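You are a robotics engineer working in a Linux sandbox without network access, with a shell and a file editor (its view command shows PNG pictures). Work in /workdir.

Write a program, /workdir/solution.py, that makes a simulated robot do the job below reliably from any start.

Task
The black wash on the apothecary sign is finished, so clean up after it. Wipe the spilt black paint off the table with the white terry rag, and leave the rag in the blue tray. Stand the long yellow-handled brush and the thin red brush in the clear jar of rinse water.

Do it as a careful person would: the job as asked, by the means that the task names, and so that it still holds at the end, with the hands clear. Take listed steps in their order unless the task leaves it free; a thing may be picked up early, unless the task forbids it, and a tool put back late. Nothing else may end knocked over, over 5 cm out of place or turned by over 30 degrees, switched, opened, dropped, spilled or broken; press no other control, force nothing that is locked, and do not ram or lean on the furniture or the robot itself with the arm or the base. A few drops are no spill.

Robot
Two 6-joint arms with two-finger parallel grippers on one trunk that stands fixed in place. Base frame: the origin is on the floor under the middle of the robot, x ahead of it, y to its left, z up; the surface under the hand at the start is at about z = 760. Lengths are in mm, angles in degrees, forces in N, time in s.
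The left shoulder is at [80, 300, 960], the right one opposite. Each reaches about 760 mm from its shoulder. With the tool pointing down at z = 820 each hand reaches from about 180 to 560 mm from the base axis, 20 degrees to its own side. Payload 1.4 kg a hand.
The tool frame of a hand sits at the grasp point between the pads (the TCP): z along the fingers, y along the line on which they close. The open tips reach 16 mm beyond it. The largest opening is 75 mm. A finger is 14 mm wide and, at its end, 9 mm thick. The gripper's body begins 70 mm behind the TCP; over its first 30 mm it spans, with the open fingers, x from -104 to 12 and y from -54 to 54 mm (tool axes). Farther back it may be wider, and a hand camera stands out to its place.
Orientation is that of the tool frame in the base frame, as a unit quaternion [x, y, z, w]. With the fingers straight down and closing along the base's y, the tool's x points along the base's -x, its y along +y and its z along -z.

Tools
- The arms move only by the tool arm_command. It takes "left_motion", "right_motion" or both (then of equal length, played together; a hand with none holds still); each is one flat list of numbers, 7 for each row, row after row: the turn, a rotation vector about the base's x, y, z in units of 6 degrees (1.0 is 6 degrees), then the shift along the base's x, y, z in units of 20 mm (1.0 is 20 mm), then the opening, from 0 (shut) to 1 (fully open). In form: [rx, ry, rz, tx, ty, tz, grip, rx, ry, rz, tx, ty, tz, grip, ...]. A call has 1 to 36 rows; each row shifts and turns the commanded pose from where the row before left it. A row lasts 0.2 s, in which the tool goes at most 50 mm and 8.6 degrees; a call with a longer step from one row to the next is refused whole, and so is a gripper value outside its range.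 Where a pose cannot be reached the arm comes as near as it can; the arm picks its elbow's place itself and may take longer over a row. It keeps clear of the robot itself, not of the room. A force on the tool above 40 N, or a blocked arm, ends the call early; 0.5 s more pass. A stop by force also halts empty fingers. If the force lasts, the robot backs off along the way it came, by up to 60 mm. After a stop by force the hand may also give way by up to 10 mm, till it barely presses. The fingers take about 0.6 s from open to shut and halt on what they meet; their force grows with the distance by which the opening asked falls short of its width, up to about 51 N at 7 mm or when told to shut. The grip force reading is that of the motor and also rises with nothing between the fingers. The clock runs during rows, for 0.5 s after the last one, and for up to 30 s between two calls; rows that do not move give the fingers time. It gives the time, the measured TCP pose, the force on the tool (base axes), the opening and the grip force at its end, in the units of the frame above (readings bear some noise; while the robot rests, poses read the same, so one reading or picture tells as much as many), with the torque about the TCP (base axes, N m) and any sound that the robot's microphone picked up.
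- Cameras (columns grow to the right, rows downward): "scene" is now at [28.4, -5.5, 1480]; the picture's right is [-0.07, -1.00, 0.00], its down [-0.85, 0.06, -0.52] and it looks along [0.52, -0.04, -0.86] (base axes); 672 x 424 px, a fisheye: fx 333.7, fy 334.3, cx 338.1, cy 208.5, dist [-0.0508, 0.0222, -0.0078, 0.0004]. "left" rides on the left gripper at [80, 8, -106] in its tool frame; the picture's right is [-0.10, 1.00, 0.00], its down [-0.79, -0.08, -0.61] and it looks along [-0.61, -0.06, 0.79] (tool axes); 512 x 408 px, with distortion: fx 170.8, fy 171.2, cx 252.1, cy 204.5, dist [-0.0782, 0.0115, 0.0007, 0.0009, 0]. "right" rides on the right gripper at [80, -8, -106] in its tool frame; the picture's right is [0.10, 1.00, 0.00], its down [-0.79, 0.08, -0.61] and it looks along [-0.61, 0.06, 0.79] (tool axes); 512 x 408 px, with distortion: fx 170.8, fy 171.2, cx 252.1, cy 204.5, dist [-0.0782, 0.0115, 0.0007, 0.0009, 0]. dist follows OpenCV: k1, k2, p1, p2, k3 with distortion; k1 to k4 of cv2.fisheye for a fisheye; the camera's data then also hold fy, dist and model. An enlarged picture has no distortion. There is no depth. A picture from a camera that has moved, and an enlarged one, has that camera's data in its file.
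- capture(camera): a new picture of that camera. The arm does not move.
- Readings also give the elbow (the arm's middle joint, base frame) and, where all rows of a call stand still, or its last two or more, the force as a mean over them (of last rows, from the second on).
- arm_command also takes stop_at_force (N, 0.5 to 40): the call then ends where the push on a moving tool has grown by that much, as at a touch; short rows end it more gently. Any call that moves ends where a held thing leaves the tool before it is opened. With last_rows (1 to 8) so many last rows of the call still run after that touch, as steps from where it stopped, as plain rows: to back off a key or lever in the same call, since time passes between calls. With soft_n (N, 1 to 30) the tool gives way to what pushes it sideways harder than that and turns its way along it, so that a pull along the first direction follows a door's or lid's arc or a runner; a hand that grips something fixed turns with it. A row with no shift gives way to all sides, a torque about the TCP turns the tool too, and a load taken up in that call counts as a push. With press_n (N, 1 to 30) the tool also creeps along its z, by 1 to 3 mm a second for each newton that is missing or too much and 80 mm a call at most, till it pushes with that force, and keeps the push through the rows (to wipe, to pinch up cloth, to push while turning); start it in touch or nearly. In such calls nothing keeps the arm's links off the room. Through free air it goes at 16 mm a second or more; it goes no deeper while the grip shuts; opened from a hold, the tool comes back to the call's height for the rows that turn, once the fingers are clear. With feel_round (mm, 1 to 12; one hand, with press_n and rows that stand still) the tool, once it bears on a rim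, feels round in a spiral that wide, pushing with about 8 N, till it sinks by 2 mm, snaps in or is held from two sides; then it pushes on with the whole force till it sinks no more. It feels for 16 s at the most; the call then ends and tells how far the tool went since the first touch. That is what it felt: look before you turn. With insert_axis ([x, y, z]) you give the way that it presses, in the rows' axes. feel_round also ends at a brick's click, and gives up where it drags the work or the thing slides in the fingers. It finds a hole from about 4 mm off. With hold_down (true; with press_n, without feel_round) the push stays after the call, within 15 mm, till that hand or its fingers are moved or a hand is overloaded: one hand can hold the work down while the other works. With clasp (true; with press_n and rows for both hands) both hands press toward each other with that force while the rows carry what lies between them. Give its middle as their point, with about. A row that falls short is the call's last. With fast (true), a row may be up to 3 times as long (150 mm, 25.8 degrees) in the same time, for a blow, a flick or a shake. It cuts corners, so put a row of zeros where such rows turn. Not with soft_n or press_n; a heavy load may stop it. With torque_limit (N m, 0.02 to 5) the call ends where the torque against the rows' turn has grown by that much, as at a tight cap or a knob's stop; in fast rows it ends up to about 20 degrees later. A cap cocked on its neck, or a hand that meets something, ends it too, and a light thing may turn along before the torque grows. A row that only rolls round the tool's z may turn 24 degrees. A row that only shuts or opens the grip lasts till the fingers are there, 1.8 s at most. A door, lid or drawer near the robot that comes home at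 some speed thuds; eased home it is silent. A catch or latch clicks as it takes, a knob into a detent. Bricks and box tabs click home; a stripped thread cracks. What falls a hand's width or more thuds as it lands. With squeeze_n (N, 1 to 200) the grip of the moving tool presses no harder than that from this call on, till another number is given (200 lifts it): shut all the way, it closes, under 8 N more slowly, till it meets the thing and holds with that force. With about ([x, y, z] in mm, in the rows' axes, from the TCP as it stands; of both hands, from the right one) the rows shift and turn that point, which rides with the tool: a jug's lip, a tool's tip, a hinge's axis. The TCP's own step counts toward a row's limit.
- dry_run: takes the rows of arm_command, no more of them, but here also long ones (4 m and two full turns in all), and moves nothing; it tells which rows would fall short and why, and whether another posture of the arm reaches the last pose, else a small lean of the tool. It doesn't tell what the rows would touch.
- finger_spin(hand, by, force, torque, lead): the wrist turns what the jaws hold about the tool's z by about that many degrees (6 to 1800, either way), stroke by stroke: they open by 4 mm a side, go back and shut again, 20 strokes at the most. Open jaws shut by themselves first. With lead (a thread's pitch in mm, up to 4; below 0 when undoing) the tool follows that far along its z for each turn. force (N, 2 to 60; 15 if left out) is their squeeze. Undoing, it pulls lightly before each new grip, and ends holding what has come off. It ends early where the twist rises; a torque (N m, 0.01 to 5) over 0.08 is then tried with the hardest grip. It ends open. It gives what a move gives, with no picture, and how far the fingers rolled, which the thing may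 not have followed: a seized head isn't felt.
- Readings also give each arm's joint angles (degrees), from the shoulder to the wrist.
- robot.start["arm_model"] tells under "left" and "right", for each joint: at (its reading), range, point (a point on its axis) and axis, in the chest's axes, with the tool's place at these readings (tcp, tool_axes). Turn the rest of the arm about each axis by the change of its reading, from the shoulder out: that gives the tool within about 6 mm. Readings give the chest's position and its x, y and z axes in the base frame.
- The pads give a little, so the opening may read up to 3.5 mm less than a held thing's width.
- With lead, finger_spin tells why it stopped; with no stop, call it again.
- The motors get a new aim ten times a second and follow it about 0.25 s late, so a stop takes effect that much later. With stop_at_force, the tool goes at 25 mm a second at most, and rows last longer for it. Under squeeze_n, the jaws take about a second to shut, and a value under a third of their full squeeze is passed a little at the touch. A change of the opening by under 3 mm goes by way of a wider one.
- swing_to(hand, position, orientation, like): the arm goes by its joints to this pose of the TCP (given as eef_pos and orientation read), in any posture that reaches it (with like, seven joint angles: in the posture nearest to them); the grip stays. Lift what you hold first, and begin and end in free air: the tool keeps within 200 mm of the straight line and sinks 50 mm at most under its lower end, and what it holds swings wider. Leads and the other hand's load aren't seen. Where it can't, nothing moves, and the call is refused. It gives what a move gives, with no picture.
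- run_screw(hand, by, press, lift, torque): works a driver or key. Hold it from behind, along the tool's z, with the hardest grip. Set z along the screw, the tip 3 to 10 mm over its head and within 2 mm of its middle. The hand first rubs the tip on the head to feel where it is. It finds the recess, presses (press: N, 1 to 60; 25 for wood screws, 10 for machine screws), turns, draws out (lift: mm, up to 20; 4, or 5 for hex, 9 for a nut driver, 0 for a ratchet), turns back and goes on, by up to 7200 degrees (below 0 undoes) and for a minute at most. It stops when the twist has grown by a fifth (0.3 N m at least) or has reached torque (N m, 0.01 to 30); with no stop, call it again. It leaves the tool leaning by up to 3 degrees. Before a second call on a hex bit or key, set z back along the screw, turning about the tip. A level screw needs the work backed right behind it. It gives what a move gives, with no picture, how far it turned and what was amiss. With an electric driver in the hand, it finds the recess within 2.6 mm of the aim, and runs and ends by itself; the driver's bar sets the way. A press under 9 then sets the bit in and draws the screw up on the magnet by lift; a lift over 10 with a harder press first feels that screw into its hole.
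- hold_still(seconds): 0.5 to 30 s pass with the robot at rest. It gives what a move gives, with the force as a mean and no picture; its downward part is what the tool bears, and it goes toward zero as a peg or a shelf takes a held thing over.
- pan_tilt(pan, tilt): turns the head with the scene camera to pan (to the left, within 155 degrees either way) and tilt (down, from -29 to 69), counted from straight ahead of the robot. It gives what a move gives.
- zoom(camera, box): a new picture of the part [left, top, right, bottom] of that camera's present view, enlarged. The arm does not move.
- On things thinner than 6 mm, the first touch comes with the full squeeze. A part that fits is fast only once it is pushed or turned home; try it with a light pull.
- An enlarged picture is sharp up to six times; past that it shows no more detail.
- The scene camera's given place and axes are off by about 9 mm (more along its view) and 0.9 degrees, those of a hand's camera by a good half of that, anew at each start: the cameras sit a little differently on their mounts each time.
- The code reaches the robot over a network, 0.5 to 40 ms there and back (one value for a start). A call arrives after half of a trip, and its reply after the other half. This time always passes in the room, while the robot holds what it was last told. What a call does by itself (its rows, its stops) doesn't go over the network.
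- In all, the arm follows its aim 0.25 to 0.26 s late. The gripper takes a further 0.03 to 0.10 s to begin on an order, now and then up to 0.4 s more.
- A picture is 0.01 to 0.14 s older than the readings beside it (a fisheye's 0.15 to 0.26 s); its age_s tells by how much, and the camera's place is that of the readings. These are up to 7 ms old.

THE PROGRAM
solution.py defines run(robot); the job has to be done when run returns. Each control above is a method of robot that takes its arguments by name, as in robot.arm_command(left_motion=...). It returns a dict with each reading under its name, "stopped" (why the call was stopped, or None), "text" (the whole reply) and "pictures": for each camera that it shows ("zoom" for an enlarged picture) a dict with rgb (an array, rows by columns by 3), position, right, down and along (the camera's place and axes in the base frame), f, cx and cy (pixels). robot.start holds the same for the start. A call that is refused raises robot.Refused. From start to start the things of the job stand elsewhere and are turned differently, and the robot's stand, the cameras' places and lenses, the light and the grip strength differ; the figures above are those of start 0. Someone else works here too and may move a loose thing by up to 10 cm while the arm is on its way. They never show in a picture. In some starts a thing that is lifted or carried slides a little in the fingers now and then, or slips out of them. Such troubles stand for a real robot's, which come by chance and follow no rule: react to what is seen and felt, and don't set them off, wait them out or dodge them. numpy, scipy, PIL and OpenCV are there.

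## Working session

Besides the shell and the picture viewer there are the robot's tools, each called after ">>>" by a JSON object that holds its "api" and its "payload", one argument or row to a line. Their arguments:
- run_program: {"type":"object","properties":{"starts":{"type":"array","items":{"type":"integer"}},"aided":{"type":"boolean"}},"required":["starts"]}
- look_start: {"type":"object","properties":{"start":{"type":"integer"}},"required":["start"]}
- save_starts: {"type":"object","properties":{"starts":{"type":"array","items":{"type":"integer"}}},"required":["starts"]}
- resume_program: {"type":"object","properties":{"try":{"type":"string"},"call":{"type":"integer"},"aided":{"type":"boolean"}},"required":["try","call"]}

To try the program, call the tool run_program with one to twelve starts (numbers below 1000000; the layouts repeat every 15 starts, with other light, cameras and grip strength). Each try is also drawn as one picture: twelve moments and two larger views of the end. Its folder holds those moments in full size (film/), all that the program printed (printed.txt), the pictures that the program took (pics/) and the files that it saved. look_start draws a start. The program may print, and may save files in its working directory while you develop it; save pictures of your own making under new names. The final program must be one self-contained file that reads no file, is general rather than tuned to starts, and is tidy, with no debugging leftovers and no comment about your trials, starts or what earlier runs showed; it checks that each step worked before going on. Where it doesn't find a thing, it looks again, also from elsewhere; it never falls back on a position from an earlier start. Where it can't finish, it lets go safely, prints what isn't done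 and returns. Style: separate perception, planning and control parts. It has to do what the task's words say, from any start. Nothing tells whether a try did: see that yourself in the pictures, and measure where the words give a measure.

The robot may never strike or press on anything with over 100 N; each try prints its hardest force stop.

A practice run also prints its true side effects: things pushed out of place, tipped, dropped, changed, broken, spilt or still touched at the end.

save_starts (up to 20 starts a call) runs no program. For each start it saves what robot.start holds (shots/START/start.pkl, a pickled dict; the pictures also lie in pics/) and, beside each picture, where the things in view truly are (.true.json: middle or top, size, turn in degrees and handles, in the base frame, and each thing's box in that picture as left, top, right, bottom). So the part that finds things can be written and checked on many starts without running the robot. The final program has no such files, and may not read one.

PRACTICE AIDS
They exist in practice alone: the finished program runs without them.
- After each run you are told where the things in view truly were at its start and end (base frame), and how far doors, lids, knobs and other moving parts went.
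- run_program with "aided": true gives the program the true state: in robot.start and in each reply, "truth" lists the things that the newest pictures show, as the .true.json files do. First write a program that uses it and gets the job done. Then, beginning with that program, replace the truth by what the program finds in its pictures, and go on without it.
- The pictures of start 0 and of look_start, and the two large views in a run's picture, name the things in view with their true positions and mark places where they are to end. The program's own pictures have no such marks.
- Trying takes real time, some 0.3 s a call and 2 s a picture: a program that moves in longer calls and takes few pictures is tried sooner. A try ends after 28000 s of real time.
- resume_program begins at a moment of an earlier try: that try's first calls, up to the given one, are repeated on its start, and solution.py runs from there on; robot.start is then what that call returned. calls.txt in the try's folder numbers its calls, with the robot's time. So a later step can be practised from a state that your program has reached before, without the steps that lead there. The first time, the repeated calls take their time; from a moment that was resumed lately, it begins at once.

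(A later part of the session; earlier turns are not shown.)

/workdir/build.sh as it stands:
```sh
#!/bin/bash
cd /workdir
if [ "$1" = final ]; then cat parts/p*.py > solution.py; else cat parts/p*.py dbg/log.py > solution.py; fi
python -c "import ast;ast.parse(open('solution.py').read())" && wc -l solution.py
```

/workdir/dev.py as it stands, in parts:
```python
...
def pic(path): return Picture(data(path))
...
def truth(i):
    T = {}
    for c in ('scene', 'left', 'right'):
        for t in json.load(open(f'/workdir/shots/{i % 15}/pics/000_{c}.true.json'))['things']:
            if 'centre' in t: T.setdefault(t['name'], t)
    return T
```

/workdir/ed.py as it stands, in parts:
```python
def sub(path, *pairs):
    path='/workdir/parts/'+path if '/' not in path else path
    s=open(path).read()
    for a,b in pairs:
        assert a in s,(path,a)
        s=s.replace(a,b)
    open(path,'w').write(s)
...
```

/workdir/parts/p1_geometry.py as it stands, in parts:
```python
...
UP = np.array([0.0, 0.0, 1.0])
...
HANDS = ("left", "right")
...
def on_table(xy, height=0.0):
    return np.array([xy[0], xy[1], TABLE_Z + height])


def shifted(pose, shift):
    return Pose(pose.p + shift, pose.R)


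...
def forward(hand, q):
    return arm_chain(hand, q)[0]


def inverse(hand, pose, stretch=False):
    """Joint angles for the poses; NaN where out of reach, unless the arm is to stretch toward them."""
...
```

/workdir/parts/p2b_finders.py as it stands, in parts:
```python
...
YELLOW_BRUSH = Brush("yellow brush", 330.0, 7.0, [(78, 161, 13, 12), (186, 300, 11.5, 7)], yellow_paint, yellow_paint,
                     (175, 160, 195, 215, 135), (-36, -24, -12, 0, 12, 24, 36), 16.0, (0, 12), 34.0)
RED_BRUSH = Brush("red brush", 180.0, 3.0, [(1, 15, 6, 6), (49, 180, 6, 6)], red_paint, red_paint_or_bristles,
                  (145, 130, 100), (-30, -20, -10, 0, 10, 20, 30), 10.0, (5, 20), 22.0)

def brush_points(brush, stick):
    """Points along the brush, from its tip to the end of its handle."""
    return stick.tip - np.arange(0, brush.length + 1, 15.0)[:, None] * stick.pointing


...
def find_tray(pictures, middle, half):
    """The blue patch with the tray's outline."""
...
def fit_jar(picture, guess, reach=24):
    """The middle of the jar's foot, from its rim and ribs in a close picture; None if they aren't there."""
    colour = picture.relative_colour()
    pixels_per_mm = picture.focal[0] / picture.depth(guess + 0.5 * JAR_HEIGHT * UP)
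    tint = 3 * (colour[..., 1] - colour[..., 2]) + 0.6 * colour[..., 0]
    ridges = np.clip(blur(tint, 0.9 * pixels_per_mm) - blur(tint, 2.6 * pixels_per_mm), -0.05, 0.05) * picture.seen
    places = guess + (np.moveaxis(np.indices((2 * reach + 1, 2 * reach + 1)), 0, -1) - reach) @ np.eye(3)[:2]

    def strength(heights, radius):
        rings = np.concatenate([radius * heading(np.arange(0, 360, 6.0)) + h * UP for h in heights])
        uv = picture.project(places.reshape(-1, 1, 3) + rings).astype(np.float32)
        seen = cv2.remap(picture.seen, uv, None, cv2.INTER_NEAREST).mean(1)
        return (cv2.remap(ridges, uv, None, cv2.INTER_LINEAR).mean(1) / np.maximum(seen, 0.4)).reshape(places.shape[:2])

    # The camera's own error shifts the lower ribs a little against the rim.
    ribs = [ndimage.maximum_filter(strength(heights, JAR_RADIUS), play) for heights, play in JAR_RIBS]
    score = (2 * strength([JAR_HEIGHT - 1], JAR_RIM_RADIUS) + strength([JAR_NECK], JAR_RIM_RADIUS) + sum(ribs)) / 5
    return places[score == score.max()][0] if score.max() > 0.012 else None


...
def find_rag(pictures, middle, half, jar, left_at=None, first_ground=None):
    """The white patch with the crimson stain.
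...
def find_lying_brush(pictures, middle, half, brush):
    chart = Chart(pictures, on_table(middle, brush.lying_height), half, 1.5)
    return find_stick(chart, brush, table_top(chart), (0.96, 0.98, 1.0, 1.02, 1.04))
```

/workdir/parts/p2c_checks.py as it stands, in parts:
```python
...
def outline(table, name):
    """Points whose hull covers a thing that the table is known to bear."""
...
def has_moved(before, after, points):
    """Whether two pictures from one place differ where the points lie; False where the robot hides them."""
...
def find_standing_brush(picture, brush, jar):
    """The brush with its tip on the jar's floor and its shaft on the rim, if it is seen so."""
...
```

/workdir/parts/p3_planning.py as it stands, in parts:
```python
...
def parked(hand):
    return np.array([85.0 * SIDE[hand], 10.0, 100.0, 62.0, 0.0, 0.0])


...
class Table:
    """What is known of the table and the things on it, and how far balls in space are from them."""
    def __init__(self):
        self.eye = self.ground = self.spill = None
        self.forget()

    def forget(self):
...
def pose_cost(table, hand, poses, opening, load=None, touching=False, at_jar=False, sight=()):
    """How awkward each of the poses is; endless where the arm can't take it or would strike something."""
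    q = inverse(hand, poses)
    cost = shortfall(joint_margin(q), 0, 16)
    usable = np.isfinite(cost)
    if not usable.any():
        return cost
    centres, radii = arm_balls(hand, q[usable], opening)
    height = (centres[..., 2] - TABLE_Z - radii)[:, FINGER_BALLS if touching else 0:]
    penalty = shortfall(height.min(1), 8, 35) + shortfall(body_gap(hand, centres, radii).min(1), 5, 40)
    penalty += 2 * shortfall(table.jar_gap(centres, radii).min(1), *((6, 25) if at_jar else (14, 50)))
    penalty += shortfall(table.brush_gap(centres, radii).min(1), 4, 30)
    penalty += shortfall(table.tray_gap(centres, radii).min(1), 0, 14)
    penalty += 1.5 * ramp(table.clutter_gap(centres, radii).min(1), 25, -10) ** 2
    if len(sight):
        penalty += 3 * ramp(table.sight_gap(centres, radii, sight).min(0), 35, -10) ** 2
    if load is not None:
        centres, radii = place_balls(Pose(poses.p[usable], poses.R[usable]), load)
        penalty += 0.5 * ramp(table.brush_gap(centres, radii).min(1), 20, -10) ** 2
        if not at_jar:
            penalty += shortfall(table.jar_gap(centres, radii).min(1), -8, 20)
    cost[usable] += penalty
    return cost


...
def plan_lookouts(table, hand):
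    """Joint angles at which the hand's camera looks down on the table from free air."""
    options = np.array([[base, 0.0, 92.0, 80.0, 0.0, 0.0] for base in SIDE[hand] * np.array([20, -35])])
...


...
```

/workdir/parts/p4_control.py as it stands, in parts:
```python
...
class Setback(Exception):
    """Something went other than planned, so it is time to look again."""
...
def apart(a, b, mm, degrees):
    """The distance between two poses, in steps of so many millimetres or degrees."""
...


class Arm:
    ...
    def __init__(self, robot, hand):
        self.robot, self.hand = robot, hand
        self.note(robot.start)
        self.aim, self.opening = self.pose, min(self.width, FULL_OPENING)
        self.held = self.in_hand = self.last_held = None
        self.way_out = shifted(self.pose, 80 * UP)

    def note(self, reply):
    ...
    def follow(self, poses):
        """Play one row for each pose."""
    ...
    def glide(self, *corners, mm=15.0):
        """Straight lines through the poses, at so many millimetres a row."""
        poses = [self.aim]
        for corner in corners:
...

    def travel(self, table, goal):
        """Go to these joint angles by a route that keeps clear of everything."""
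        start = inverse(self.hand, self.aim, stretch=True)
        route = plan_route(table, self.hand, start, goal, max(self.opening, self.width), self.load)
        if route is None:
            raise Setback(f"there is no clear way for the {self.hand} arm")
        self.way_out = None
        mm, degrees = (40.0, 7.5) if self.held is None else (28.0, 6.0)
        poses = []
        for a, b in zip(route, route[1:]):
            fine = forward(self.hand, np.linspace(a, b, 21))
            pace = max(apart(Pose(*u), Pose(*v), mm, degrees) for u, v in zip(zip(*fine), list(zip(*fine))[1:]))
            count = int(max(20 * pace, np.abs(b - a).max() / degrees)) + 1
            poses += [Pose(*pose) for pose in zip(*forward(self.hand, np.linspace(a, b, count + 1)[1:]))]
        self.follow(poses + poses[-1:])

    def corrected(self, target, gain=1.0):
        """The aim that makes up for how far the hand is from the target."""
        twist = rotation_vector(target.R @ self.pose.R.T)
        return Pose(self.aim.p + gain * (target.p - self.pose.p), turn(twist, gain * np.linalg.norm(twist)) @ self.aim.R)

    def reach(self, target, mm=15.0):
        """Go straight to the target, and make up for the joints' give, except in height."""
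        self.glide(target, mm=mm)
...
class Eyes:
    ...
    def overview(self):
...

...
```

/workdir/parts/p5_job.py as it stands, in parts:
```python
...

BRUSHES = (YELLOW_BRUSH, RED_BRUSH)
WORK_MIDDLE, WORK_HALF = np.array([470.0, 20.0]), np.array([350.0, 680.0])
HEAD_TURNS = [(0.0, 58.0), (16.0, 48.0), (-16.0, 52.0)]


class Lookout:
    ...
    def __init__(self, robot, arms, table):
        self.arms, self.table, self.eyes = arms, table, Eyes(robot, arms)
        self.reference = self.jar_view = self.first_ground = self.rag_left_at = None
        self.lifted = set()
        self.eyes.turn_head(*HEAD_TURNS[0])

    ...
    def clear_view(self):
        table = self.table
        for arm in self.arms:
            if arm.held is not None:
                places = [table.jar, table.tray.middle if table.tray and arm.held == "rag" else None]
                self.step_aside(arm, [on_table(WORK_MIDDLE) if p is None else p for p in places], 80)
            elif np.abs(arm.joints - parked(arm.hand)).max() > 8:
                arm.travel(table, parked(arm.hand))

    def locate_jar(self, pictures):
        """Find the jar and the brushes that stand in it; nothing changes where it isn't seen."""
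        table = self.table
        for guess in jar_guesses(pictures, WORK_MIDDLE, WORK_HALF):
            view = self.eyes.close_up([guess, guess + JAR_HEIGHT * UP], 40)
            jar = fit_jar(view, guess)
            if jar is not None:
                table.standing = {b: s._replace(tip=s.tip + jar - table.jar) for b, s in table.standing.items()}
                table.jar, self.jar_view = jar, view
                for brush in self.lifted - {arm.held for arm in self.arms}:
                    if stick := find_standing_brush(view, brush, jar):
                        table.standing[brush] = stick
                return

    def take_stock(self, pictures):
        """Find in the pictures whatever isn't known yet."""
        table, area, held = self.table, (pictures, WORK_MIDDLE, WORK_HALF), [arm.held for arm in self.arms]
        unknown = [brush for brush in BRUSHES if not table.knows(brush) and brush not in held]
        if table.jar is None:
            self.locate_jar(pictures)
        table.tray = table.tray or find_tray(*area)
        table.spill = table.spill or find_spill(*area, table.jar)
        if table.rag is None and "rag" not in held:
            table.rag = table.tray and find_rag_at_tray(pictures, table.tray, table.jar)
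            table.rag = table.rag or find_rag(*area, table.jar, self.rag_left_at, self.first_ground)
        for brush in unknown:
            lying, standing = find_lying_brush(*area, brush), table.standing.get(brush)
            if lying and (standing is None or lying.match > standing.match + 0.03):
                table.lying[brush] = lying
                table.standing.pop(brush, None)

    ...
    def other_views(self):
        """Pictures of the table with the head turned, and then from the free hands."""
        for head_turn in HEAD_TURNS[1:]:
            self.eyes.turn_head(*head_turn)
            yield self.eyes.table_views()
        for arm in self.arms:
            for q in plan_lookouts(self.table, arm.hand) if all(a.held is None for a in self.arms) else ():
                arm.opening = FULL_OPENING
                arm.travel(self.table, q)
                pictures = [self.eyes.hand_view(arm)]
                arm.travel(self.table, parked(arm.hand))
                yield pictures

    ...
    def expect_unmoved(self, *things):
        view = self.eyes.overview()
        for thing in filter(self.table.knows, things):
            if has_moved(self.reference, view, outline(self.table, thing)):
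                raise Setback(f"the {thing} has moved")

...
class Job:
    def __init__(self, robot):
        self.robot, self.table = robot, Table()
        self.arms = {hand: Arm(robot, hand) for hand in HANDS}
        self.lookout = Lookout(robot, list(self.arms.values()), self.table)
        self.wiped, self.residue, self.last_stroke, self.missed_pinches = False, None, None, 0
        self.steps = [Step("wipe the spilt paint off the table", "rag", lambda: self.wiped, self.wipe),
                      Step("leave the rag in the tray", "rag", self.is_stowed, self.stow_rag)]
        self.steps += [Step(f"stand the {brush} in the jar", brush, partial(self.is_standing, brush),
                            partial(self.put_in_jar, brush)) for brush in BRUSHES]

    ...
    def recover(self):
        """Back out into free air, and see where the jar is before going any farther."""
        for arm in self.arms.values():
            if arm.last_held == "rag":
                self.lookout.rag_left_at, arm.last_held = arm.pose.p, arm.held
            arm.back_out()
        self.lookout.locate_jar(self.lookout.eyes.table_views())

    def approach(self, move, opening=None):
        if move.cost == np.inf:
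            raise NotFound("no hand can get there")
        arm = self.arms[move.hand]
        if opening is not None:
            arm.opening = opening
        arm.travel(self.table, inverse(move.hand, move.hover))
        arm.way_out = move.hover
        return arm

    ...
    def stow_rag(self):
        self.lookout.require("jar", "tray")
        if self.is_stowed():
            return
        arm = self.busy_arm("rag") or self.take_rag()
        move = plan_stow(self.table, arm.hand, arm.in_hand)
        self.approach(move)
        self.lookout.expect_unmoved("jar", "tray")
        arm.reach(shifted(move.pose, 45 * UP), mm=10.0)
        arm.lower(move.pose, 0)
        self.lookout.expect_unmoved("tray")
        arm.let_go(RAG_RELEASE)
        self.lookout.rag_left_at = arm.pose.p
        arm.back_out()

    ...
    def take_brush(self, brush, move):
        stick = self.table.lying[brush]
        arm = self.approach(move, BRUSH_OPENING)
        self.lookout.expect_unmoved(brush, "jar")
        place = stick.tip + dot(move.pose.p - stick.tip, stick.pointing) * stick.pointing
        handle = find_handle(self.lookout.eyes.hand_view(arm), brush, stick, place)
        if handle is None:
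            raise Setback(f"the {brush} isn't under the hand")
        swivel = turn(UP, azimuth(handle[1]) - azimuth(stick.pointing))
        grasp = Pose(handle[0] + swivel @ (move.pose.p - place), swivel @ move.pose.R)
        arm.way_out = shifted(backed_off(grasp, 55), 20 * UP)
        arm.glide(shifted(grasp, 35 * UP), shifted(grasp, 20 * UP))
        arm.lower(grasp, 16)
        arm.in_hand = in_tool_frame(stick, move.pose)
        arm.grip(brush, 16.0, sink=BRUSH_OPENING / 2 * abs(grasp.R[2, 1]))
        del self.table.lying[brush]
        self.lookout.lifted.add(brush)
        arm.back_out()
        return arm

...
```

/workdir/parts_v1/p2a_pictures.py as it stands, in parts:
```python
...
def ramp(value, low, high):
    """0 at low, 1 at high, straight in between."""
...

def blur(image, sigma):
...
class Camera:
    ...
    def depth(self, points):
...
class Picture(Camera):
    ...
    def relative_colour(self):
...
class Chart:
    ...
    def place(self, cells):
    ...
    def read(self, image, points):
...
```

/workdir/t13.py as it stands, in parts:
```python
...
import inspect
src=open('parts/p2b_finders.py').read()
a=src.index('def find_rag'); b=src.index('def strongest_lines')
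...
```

View /workdir/view/a.png

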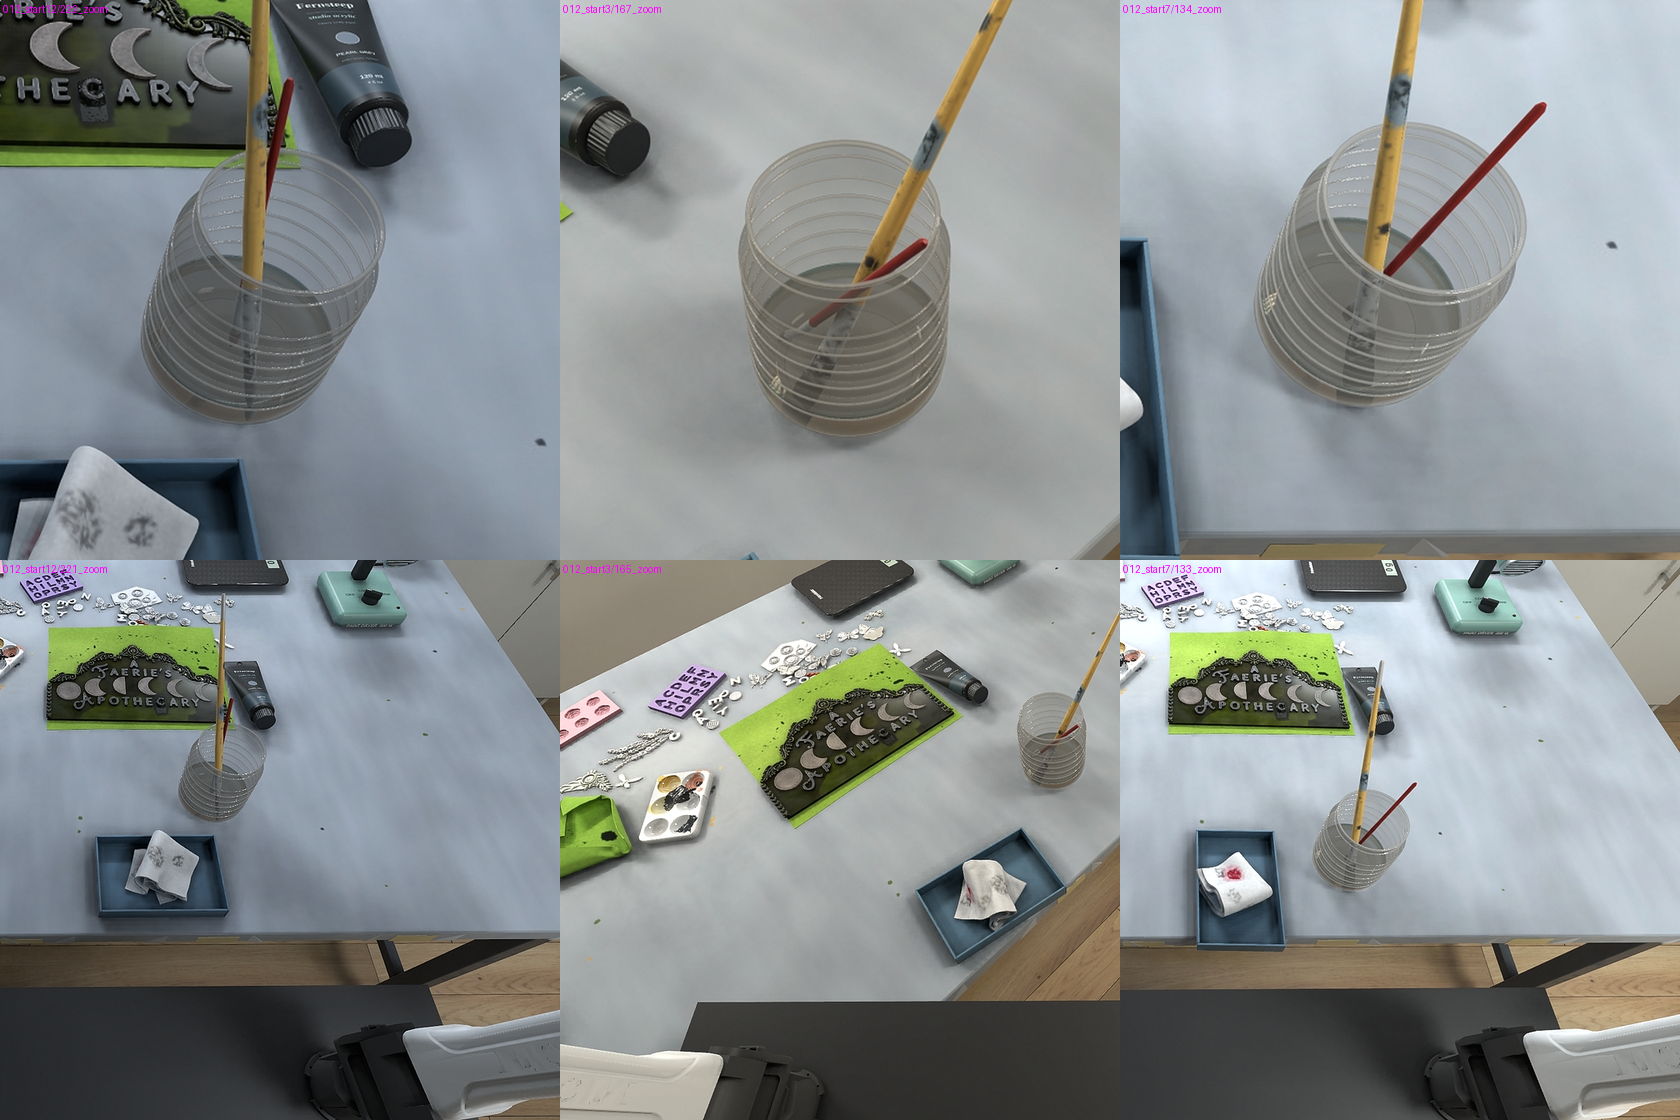

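```bash
cd /workdir && python - <<'E'
from ed import *
sub('p2c_checks.py',
('''    colour = picture.relative_colour()
    marks = brush.handle(namedtuple("Colour", "shade red blue")(*np.moveaxis(colour, -1, 0)))
    marks = blur(marks, 1.5 * picture.focal[0] / picture.depth(jar))
''','''    colour = namedtuple("Colour", "shade red blue")(*np.moveaxis(picture.relative_colour(), -1, 0))
    pixels_per_mm = picture.focal[0] / max(picture.depth(jar), 100.0)
    marks = blur(brush.handle(colour), 1.5 * pixels_per_mm)
    in_front = blur(sum(other.handle(colour) for other in BRUSHES if other is not brush), pixels_per_mm) > 0.5
    visible = (picture.seen & (~in_front | (marks > 0.3))).astype(np.uint8)
'''),
("    seen = cv2.remap(picture.seen, uv, None, cv2.INTER_NEAREST)\n    found","    seen = cv2.remap(visible, uv, None, cv2.INTER_NEAREST)\n    found"))
sub('p2b_finders.py',("\n\n\ndef brush_points","\nBRUSHES = (YELLOW_BRUSH, RED_BRUSH)\n\n\ndef brush_points"))
sub('p3_planning.py',
("        self.eye = self.ground = self.spill = None\n","        self.eye = self.ground = self.spill = None\n        self.mishaps = []  # hands and their joint angles where something went wrong, to be tried otherwise\n"),
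("    if len(sight):\n","    for q_then in (q_then for hand_then, q_then in table.mishaps if hand_then == hand):\n        penalty += ramp(np.abs(q[usable] - q_then).max(1), 14, 6)\n    if len(sight):\n"))
sub('p4_control.py',
("        self.way_out = shifted(self.pose, 80 * UP)\n","        self.way_out = forward(hand, self.joints - [0, 12, 0, 0, 0, 0])\n"),
('''    def travel(self, table, goal):
        """Go to these joint angles by a route that keeps clear of everything."""''','''    def travel(self, table, goal, slack=18.0):
        """Go to these joint angles by a route that keeps clear of everything.

        Ending farther off than the joints' slack explains means that rows fell short, so the aim is set anew.
        """'''),
("        self.follow(poses + poses[-1:])\n","""        self.follow(poses + poses[-1:])
        if apart(self.pose, self.aim, slack, slack / 3) > 1:
            self.aim = self.pose
            self.glide(poses[-1])

    def park(self, table):
        if np.abs(self.joints - parked(self.hand)).max() > 8:
            self.travel(table, parked(self.hand), slack=7.0)
"""))
sub('p5_job.py',("BRUSHES = (YELLOW_BRUSH, RED_BRUSH)\n",""),
("        self.lifted = set()\n","        self.lifted, self.alarms = [], {}\n"),
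('''            elif np.abs(arm.joints - parked(arm.hand)).max() > 8:
                arm.travel(table, parked(arm.hand))''','''            else:
                arm.park(table)'''),
("                arm.travel(self.table, parked(arm.hand))\n","                arm.park(self.table)\n"),
('''                for brush in self.lifted - {arm.held for arm in self.arms}:
                    if stick := find_standing_brush(view, brush, jar):
                        table.standing[brush] = stick
                return
''','''                self.look_into_jar(view, BRUSHES)
                return

    def look_into_jar(self, picture, brushes):
        for brush in brushes:
            if brush in self.lifted and all(arm.held is not brush for arm in self.arms):
                if stick := find_standing_brush(picture, brush, self.table.jar):
                    self.table.standing[brush] = stick
'''),
("table.jar, self.jar_view = jar, view","table.jar = jar"),
("self.reference = self.jar_view = self.first_ground","self.reference = self.first_ground"),
('''            self.locate_jar(pictures)
        table.tray''','''            self.locate_jar(pictures)
        else:
            for picture in pictures:
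                self.look_into_jar(picture, unknown)
        table.tray'''),
("lying.match > standing.match + 0.03)","lying.match > max(standing.match, 0.93))"),
('''        view = self.eyes.overview()
        for thing in filter(self.table.knows, things):
            if has_moved(self.reference, view, outline(self.table, thing)):
                raise Setback(f"the {thing} has moved")''','''        """Compare with the last survey; an alarm isn't raised twice over a thing that proved to be in its place."""
        view = self.eyes.overview()
        for thing in filter(self.table.knows, things):
            points = outline(self.table, thing)
            proved = np.linalg.norm(points.mean(0) - self.alarms.get(thing, np.inf)) < 5
            if not proved and has_moved(self.reference, view, points):
                self.alarms[thing] = points.mean(0)
                raise Setback(f"the {thing} has moved")'''),
("self.lookout.lifted.add(brush)","self.lookout.lifted.append(brush)"),
('''        self.lookout.expect_unmoved("tray")
''',''),
('''            if arm.last_held == "rag":''','''            if arm.way_out is not None and self.last_hover is not None:
                self.table.mishaps.append(self.last_hover)
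            if arm.last_held == "rag":'''),
("        arm.travel(self.table, inverse(move.hand, move.hover))\n","        self.last_hover = (move.hand, inverse(move.hand, move.hover))\n        arm.travel(self.table, self.last_hover[1])\n"),
("        self.wiped, self.residue, self.last_stroke, self.missed_pinches = False, None, None, 0\n","        self.wiped, self.missed_pinches = False, 0\n        self.residue = self.last_stroke = self.last_hover = None\n"))
sub('p5_job.py',('''            if arm.way_out is not None and self.last_hover is not None:
                self.table.mishaps.append(self.last_hover)
''',''),
('''        for arm in self.arms.values():
            if arm.last_held''','''        if self.last_hover is not None:
            self.table.mishaps.append(self.last_hover)
            self.last_hover = None
        for arm in self.arms.values():
            if arm.last_held'''))
E
cat > t15.py <<'E'
exec(open('dev.py').read())
for d,jar in (('012_start12',(492,-259)),('012_start3',(550,33)),('012_start7',(374,-266)),('011_start13',(477,-299)),('011_start7',(379,-264))):
    f=sorted(glob.glob(f'runs/{d}/pics/*zoom.png'))[-1]; p=pic(f); j=fit_jar(p,on_table(jar))
    print(d,j,[ (s:=find_standing_brush(p,b,j)) and round(s.match,2) for b in BRUSHES])
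# hand-camera finders
for i in (0,1,2,3,4,5,6,7,8,9,11,12,13,14):
    T=truth(i); out=[]
    for c in ('left','right'):
        p=pic(f'shots/{i}/pics/000_{c}.png'); A=([p],WORK_MIDDLE,WORK_HALF)
        for b,n in zip(BRUSHES,('flat paint brush','detail brush')):
            s=find_lying_brush(*A,b)
            if s: out.append(f"{c} {b} err {np.round((s.tip-b.length/2*s.pointing-T[n]['centre'])[:2])} m {s.match:.2f}")
        t=find_tray(*A)
        if t: out.append(f"{c} tray err {np.round((t.middle-T['sorting tray']['centre'])[:2])}")
        t=find_rag(*A,None)
        if t: out.append(f"{c} rag err {np.round((t.middle-T['terry rag']['centre'])[:2])}")
    print(i,' | '.join(out))
for h in HANDS:
    for q in plan_lookouts(Table(),h): print(h,q,forward(h,q).p)
E
python t15.py; ./build.sh
```

```text
012_start12 [ 492. -259.  760.] [np.float64(0.99), np.float64(0.99)]
012_start3 [552.  32. 760.] [np.float64(0.95), np.float64(0.98)]
012_start7 [ 375. -266.  760.] [np.float64(0.96), np.float64(0.99)]
011_start13 [ 477. -298.  760.] [np.float64(0.98), np.float64(0.99)]
011_start7 [ 379. -264.  760.] [np.float64(0.98), np.float64(0.99)]
0 left red brush err [10.  6.] m 0.98 | right yellow brush err [-7. -9.] m 0.99
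1 left red brush err [-4.  1.] m 0.99 | right red brush err [-30. -35.] m 1.00 | right tray err [-14. -13.] | right rag err [-35. -31.]
2 left red brush err [-19.  -9.] m 0.98 | right yellow brush err [  9. -22.] m 0.91 | right red brush err [29. -7.] m 0.99 | right tray err [17.  7.] | right rag err [37. 23.]
3 left tray err [  7. -13.] | left rag err [-7.  1.]
4 left red brush err [-4. -1.] m 0.99 | left rag err [19.  7.] | right yellow brush err [-0.  5.] m 0.99 | right rag err [ 11. -10.]
5 left red brush err [5. 2.] m 0.99 | right red brush err [36. 22.] m 0.97
6 left red brush err [-3.  4.] m 0.99 | right yellow brush err [16. 15.] m 0.95 | right tray err [-13.  -4.]
7 right yellow brush err [6. 2.] m 0.94 | right rag err [33. 18.]
8 right red brush err [-23.  26.] m 1.00 | right rag err [-7. 25.]
9 left red brush err [-2. -0.] m 1.00 | right yellow brush err [ -8. -11.] m 0.91 | right red brush err [30. 37.] m 1.00 | right tray err [ 3. 13.] | right rag err [76. -6.]
11 left red brush err [-12. -20.] m 0.95 | left rag err [ 6. 38.] | right yellow brush err [37. 24.] m 0.95 | right tray err [-4.  0.]
12 left red brush err [9. 1.] m 0.96 | right tray err [ 4. -2.] | right rag err [36. -3.]
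13 left red brush err [-2. -0.] m 0.99 | right yellow brush err [ 210. 1042.] m 0.99 | right red brush err [ 9. -3.] m 0.98 | right tray err [8. 3.]
14 left red brush err [14.  2.] m 0.91 | right red brush err [-37.  -5.] m 1.00 | right tray err [-15.  -4.]
left [20.  0. 92. 80.  0.  0.] [ 301.3  387.8 1031.3]
left [-35.   0.  92.  80.   0.   0.] [ 270.4  152.7 1031.3]
right [-20.   0.  92.  80.   0.   0.] [ 301.3 -387.8 1031.3]
right [35.  0. 92. 80.  0.  0.] [ 270.4 -152.7 1031.3]
1703 solution.py
```

>>> {"api": "run_program", "payload": {
  "starts": [0,1,2,4,5,6],
  "aided": true
}}

```text
start 0: the program ran to its end; ended at 299 s after 193 calls; force stops 0; side effects: none; picture: runs/013_start0/film.png
truly, at the start (base frame, mm): terry rag middle [607.0, 130.0, 769.0]; sorting tray top [278.0, -61.0, 762.0], turned -169.0 degrees; flat paint brush middle [538.0, -296.0, 767.0], turned 63.0 degrees; water jar middle [353.0, -240.0, 825.0], turned -42.0 degrees; detail brush middle [387.0, 251.0, 763.0], turned -78.0 degrees; tube cap middle [577.0, -325.0, 784.0], turned 92.0 degrees; pearl grey paint tube middle [660.0, -323.0, 773.0], turned 92.0 degrees; tube cap middle [498.0, 442.0, 784.0], turned 93.0 degrees; lamp black paint tube middle [581.0, 446.0, 773.0], turned 93.0 degrees; apothecary sign middle [686.0, -111.0, 766.0], turned -90.0 degrees; tube cap middle [503.0, 545.0, 784.0], turned 87.0 degrees; felt sheet middle [711.0, -117.0, 761.0]; antique gold paint tube middle [586.0, 540.0, 773.0], turned 87.0 degrees; dragonfly middle [800.0, -301.0, 762.0], turned -89.0 degrees; tube cap middle [493.0, 613.0, 784.0], turned 92.0 degrees; sorting tray middle [278.0, -61.0, 772.0], turned -166.0 degrees
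truly, at the end (base frame, mm): terry rag middle [308.0, -34.0, 782.0]; sorting tray top [278.0, -61.0, 762.0], turned -169.0 degrees; flat paint brush middle [391.0, -214.0, 905.0], turned -148.0 degrees; water jar middle [353.0, -240.0, 825.0], turned -42.0 degrees; detail brush middle [362.0, -245.0, 844.0], turned -156.0 degrees; tube cap middle [493.0, 613.0, 784.0], turned 92.0 degrees; tube cap middle [503.0, 545.0, 784.0], turned 87.0 degrees; tube cap middle [498.0, 700.0, 784.0], turned 90.0 degrees; tube cap middle [498.0, 442.0, 784.0], turned 93.0 degrees
Looking again: the fingers missed the red brush
All done.
clock 298.9 calls 193

start 1: the program ran to its end; ended at 540 s after 408 calls; force stops 0; side effects: water jar was pushed out of place; picture: runs/013_start1/film.png
truly, at the start (base frame, mm): terry rag middle [657.0, 130.0, 769.0]; sorting tray top [346.0, -37.0, 762.0], turned 100.0 degrees; flat paint brush middle [588.0, -296.0, 767.0], turned 63.0 degrees; water jar middle [436.0, -308.0, 825.0], turned -92.0 degrees; detail brush middle [362.0, 163.0, 763.0], turned 148.0 degrees; tube cap middle [548.0, 442.0, 784.0], turned 93.0 degrees; lamp black paint tube middle [631.0, 446.0, 773.0], turned 93.0 degrees; sorting tray middle [346.0, -37.0, 772.0], turned 103.0 degrees; tube cap middle [553.0, 545.0, 784.0], turned 87.0 degrees; tube cap middle [627.0, -325.0, 784.0], turned 92.0 degrees; antique gold paint tube middle [636.0, 540.0, 773.0], turned 87.0 degrees; tube cap middle [543.0, 613.0, 784.0], turned 92.0 degrees; copper paint tube middle [626.0, 617.0, 773.0], turned 92.0 degrees; pearl grey paint tube middle [710.0, -323.0, 773.0], turned 92.0 degrees; paint palette middle [793.0, 162.0, 766.0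], turned -90.0 degrees; tube cap middle [548.0, 700.0, 784.0], turned 90.0 degrees
truly, at the end (base frame, mm): terry rag middle [346.0, -36.0, 785.0]; sorting tray top [346.0, -37.0, 762.0], turned 100.0 degrees; flat paint brush middle [516.0, -254.0, 906.0], turned -180.0 degrees; water jar middle [469.0, -254.0, 825.0], turned -76.0 degrees; detail brush middle [489.0, -256.0, 843.0], turned -122.0 degrees
Looking again: no hand can get there
Looking again: no hand can get there
Looking again: the yellow brush isn't under the hand
Looking again: the yellow brush isn't under the hand
Looking again: the yellow brush isn't under the hand
Looking again: the yellow brush isn't under the hand
Looking again: the red brush isn't under the hand
Looking again: the red brush has moved
Looking again: no hand can get there
Looking again: the red brush isn't under the hand
All done.
clock 539.3 calls 408

start 2: the program ran to its end; ended at 251 s after 165 calls; force stops 0; side effects: none; picture: runs/013_start2/film.png
truly, at the start (base frame, mm): terry rag middle [607.0, 130.0, 769.0]; sorting tray top [290.0, -84.0, 762.0], turned 86.0 degrees; flat paint brush middle [538.0, -296.0, 767.0], turned 63.0 degrees; water jar middle [430.0, -210.0, 825.0], turned -90.0 degrees; detail brush middle [333.0, 161.0, 763.0], turned -46.0 degrees; tube cap middle [498.0, 442.0, 784.0], turned 93.0 degrees; sorting tray middle [290.0, -84.0, 772.0], turned 89.0 degrees; lamp black paint tube middle [581.0, 446.0, 773.0], turned 93.0 degrees; tube cap middle [503.0, 545.0, 784.0], turned 87.0 degrees; tube cap middle [577.0, -325.0, 784.0], turned 92.0 degrees; antique gold paint tube middle [586.0, 540.0, 773.0], turned 87.0 degrees; tube cap middle [493.0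, 613.0, 784.0], turned 92.0 degrees; pearl grey paint tube middle [660.0, -323.0, 773.0], turned 92.0 degrees; copper paint tube middle [576.0, 617.0, 773.0], turned 92.0 degrees; paint palette middle [743.0, 162.0, 766.0], turned -90.0 degrees; felt scrap middle [790.0, 287.0, 772.0]
truly, at the end (base frame, mm): terry rag middle [284.0, -82.0, 780.0]; sorting tray top [290.0, -84.0, 762.0], turned 86.0 degrees; flat paint brush middle [467.0, -182.0, 905.0], turned -152.0 degrees; water jar middle [430.0, -210.0, 825.0], turned -90.0 degrees; detail brush middle [454.0, -201.0, 850.0], turned -160.0 degrees
truly, parts that move: dryer dial turns from 0 (shut) to 120 (open) degrees: 0 at the start, 0 to 0 on the way, 0 at the end
All done.
clock 250.8 calls 165

start 4: the program ran to its end; ended at 220 s after 140 calls; force stops 0; side effects: none; picture: runs/013_start4/film.png
truly, at the start (base frame, mm): terry rag middle [607.0, 230.0, 769.0]; sorting tray top [293.0, -51.0, 762.0], turned -29.0 degrees; flat paint brush middle [538.0, -196.0, 767.0], turned 63.0 degrees; water jar middle [372.0, -231.0, 825.0], turned 63.0 degrees; detail brush middle [305.0, 203.0, 763.0], turned 88.0 degrees; tube cap middle [577.0, -225.0, 784.0], turned 92.0 degrees; pearl grey paint tube middle [660.0, -223.0, 773.0], turned 92.0 degrees; tube cap middle [498.0, 542.0, 784.0], turned 93.0 degrees; lamp black paint tube middle [581.0, 546.0, 773.0], turned 93.0 degrees; dragonfly middle [800.0, -201.0, 762.0], turned -89.0 degrees; sorting tray middle [293.0, -51.0, 772.0], turned -26.0 degrees; apothecary sign middle [686.0, -11.0, 766.0], turned -90.0 degrees; paint palette middle [743.0, 262.0, 766.0], turned -90.0 degrees; felt sheet middle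 [711.0, -17.0, 761.0]; tube cap middle [503.0, 645.0, 784.0], turned 87.0 degrees; antique gold paint tube middle [586.0, 640.0, 773.0], turned 87.0 degrees
truly, at the end (base frame, mm): terry rag middle [290.0, -66.0, 783.0]; sorting tray top [293.0, -51.0, 762.0], turned -28.0 degrees; flat paint brush middle [356.0, -274.0, 905.0], turned 75.0 degrees; water jar middle [372.0, -231.0, 825.0], turned 63.0 degrees; detail brush middle [376.0, -256.0, 849.0], turned 93.0 degrees
All done.
clock 219.6 calls 140

start 5: the program ran to its end; ended at 185 s after 122 calls; force stops 0; side effects: none; picture: runs/013_start5/film.png
truly, at the start (base frame, mm): terry rag middle [657.0, 80.0, 769.0]; sorting tray top [334.0, -65.0, 762.0], turned -13.0 degrees; flat paint brush middle [588.0, -346.0, 767.0], turned 63.0 degrees; water jar middle [390.0, -244.0, 825.0], turned -4.0 degrees; detail brush middle [485.0, 285.0, 763.0], turned -154.0 degrees; tube cap middle [548.0, 392.0, 784.0], turned 93.0 degrees; sorting tray middle [334.0, -65.0, 772.0], turned -10.0 degrees; lamp black paint tube middle [631.0, 396.0, 773.0], turned 93.0 degrees; tube cap middle [553.0, 495.0, 784.0], turned 87.0 degrees; antique gold paint tube middle [636.0, 490.0, 773.0], turned 87.0 degrees; tube cap middle [543.0, 563.0, 784.0], turned 92.0 degrees; tube cap middle [627.0, -375.0, 784.0], turned 92.0 degrees; copper paint tube middle [626.0, 567.0, 773.0], turned 92.0 degrees; tube cap middle [548.0, 650.0, 784.0], turned 90.0 degrees; pearl grey paint tube middle [710.0, -373.0, 773.0], turned 92.0 degrees; olive green paint tube middle [631.0, 650.0, 773.0], turned 90.0 degrees
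truly, at the end (base frame, mm): terry rag middle [334.0, -52.0, 781.0]; sorting tray top [334.0, -65.0, 762.0], turned -13.0 degrees; flat paint brush middle [436.0, -236.0, 905.0], turned -174.0 degrees; water jar middle [391.0, -243.0, 825.0], turned -5.0 degrees; detail brush middle [404.0, -267.0, 850.0], turned 115.0 degrees
All done.
clock 184.9 calls 122

start 6: the program ran to its end; ended at 218 s after 139 calls; force stops 0; side effects: none; picture: runs/013_start6/film.png
truly, at the start (base frame, mm): terry rag middle [607.0, 130.0, 769.0]; sorting tray top [250.0, -188.0, 762.0], turned -94.0 degrees; flat paint brush middle [538.0, -296.0, 767.0], turned 63.0 degrees; water jar middle [430.0, -210.0, 825.0], turned -90.0 degrees; detail brush middle [303.0, 241.0, 763.0], turned 50.0 degrees; sorting tray middle [250.0, -188.0, 772.0], turned -91.0 degrees; tube cap middle [498.0, 442.0, 784.0], turned 93.0 degrees; lamp black paint tube middle [581.0, 446.0, 773.0], turned 93.0 degrees; tube cap middle [503.0, 545.0, 784.0], turned 87.0 degrees; tube cap middle [577.0, -325.0, 784.0], turned 92.0 degrees; antique gold paint tube middle [586.0, 540.0, 773.0], turned 87.0 degrees; tube cap middle [493.0, 613.0, 784.0], turned 92.0 degrees; pearl grey paint tube middle [660.0, -323.0, 773.0], turned 92.0 degrees; copper paint tube middle [576.0, 617.0, 773.0], turned 92.0 degrees; paint palette middle [743.0, 162.0, 766.0], turned -90.0 degrees; felt scrap middle [790.0, 287.0, 772.0]
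truly, at the end (base frame, mm): terry rag middle [260.0, -193.0, 787.0]; sorting tray top [250.0, -188.0, 762.0], turned -94.0 degrees; flat paint brush middle [478.0, -203.0, 907.0], turned -179.0 degrees; water jar middle [430.0, -210.0, 825.0], turned -89.0 degrees; detail brush middle [450.0, -225.0, 849.0], turned 145.0 degrees; tube cap middle [493.0, 613.0, 784.0], turned 92.0 degrees; tube cap middle [503.0, 545.0, 784.0], turned 87.0 degrees; tube cap middle [498.0, 700.0, 784.0], turned 90.0 degrees
Looking again: the fingers missed the red brush
All done.
clock 217.6 calls 139
```

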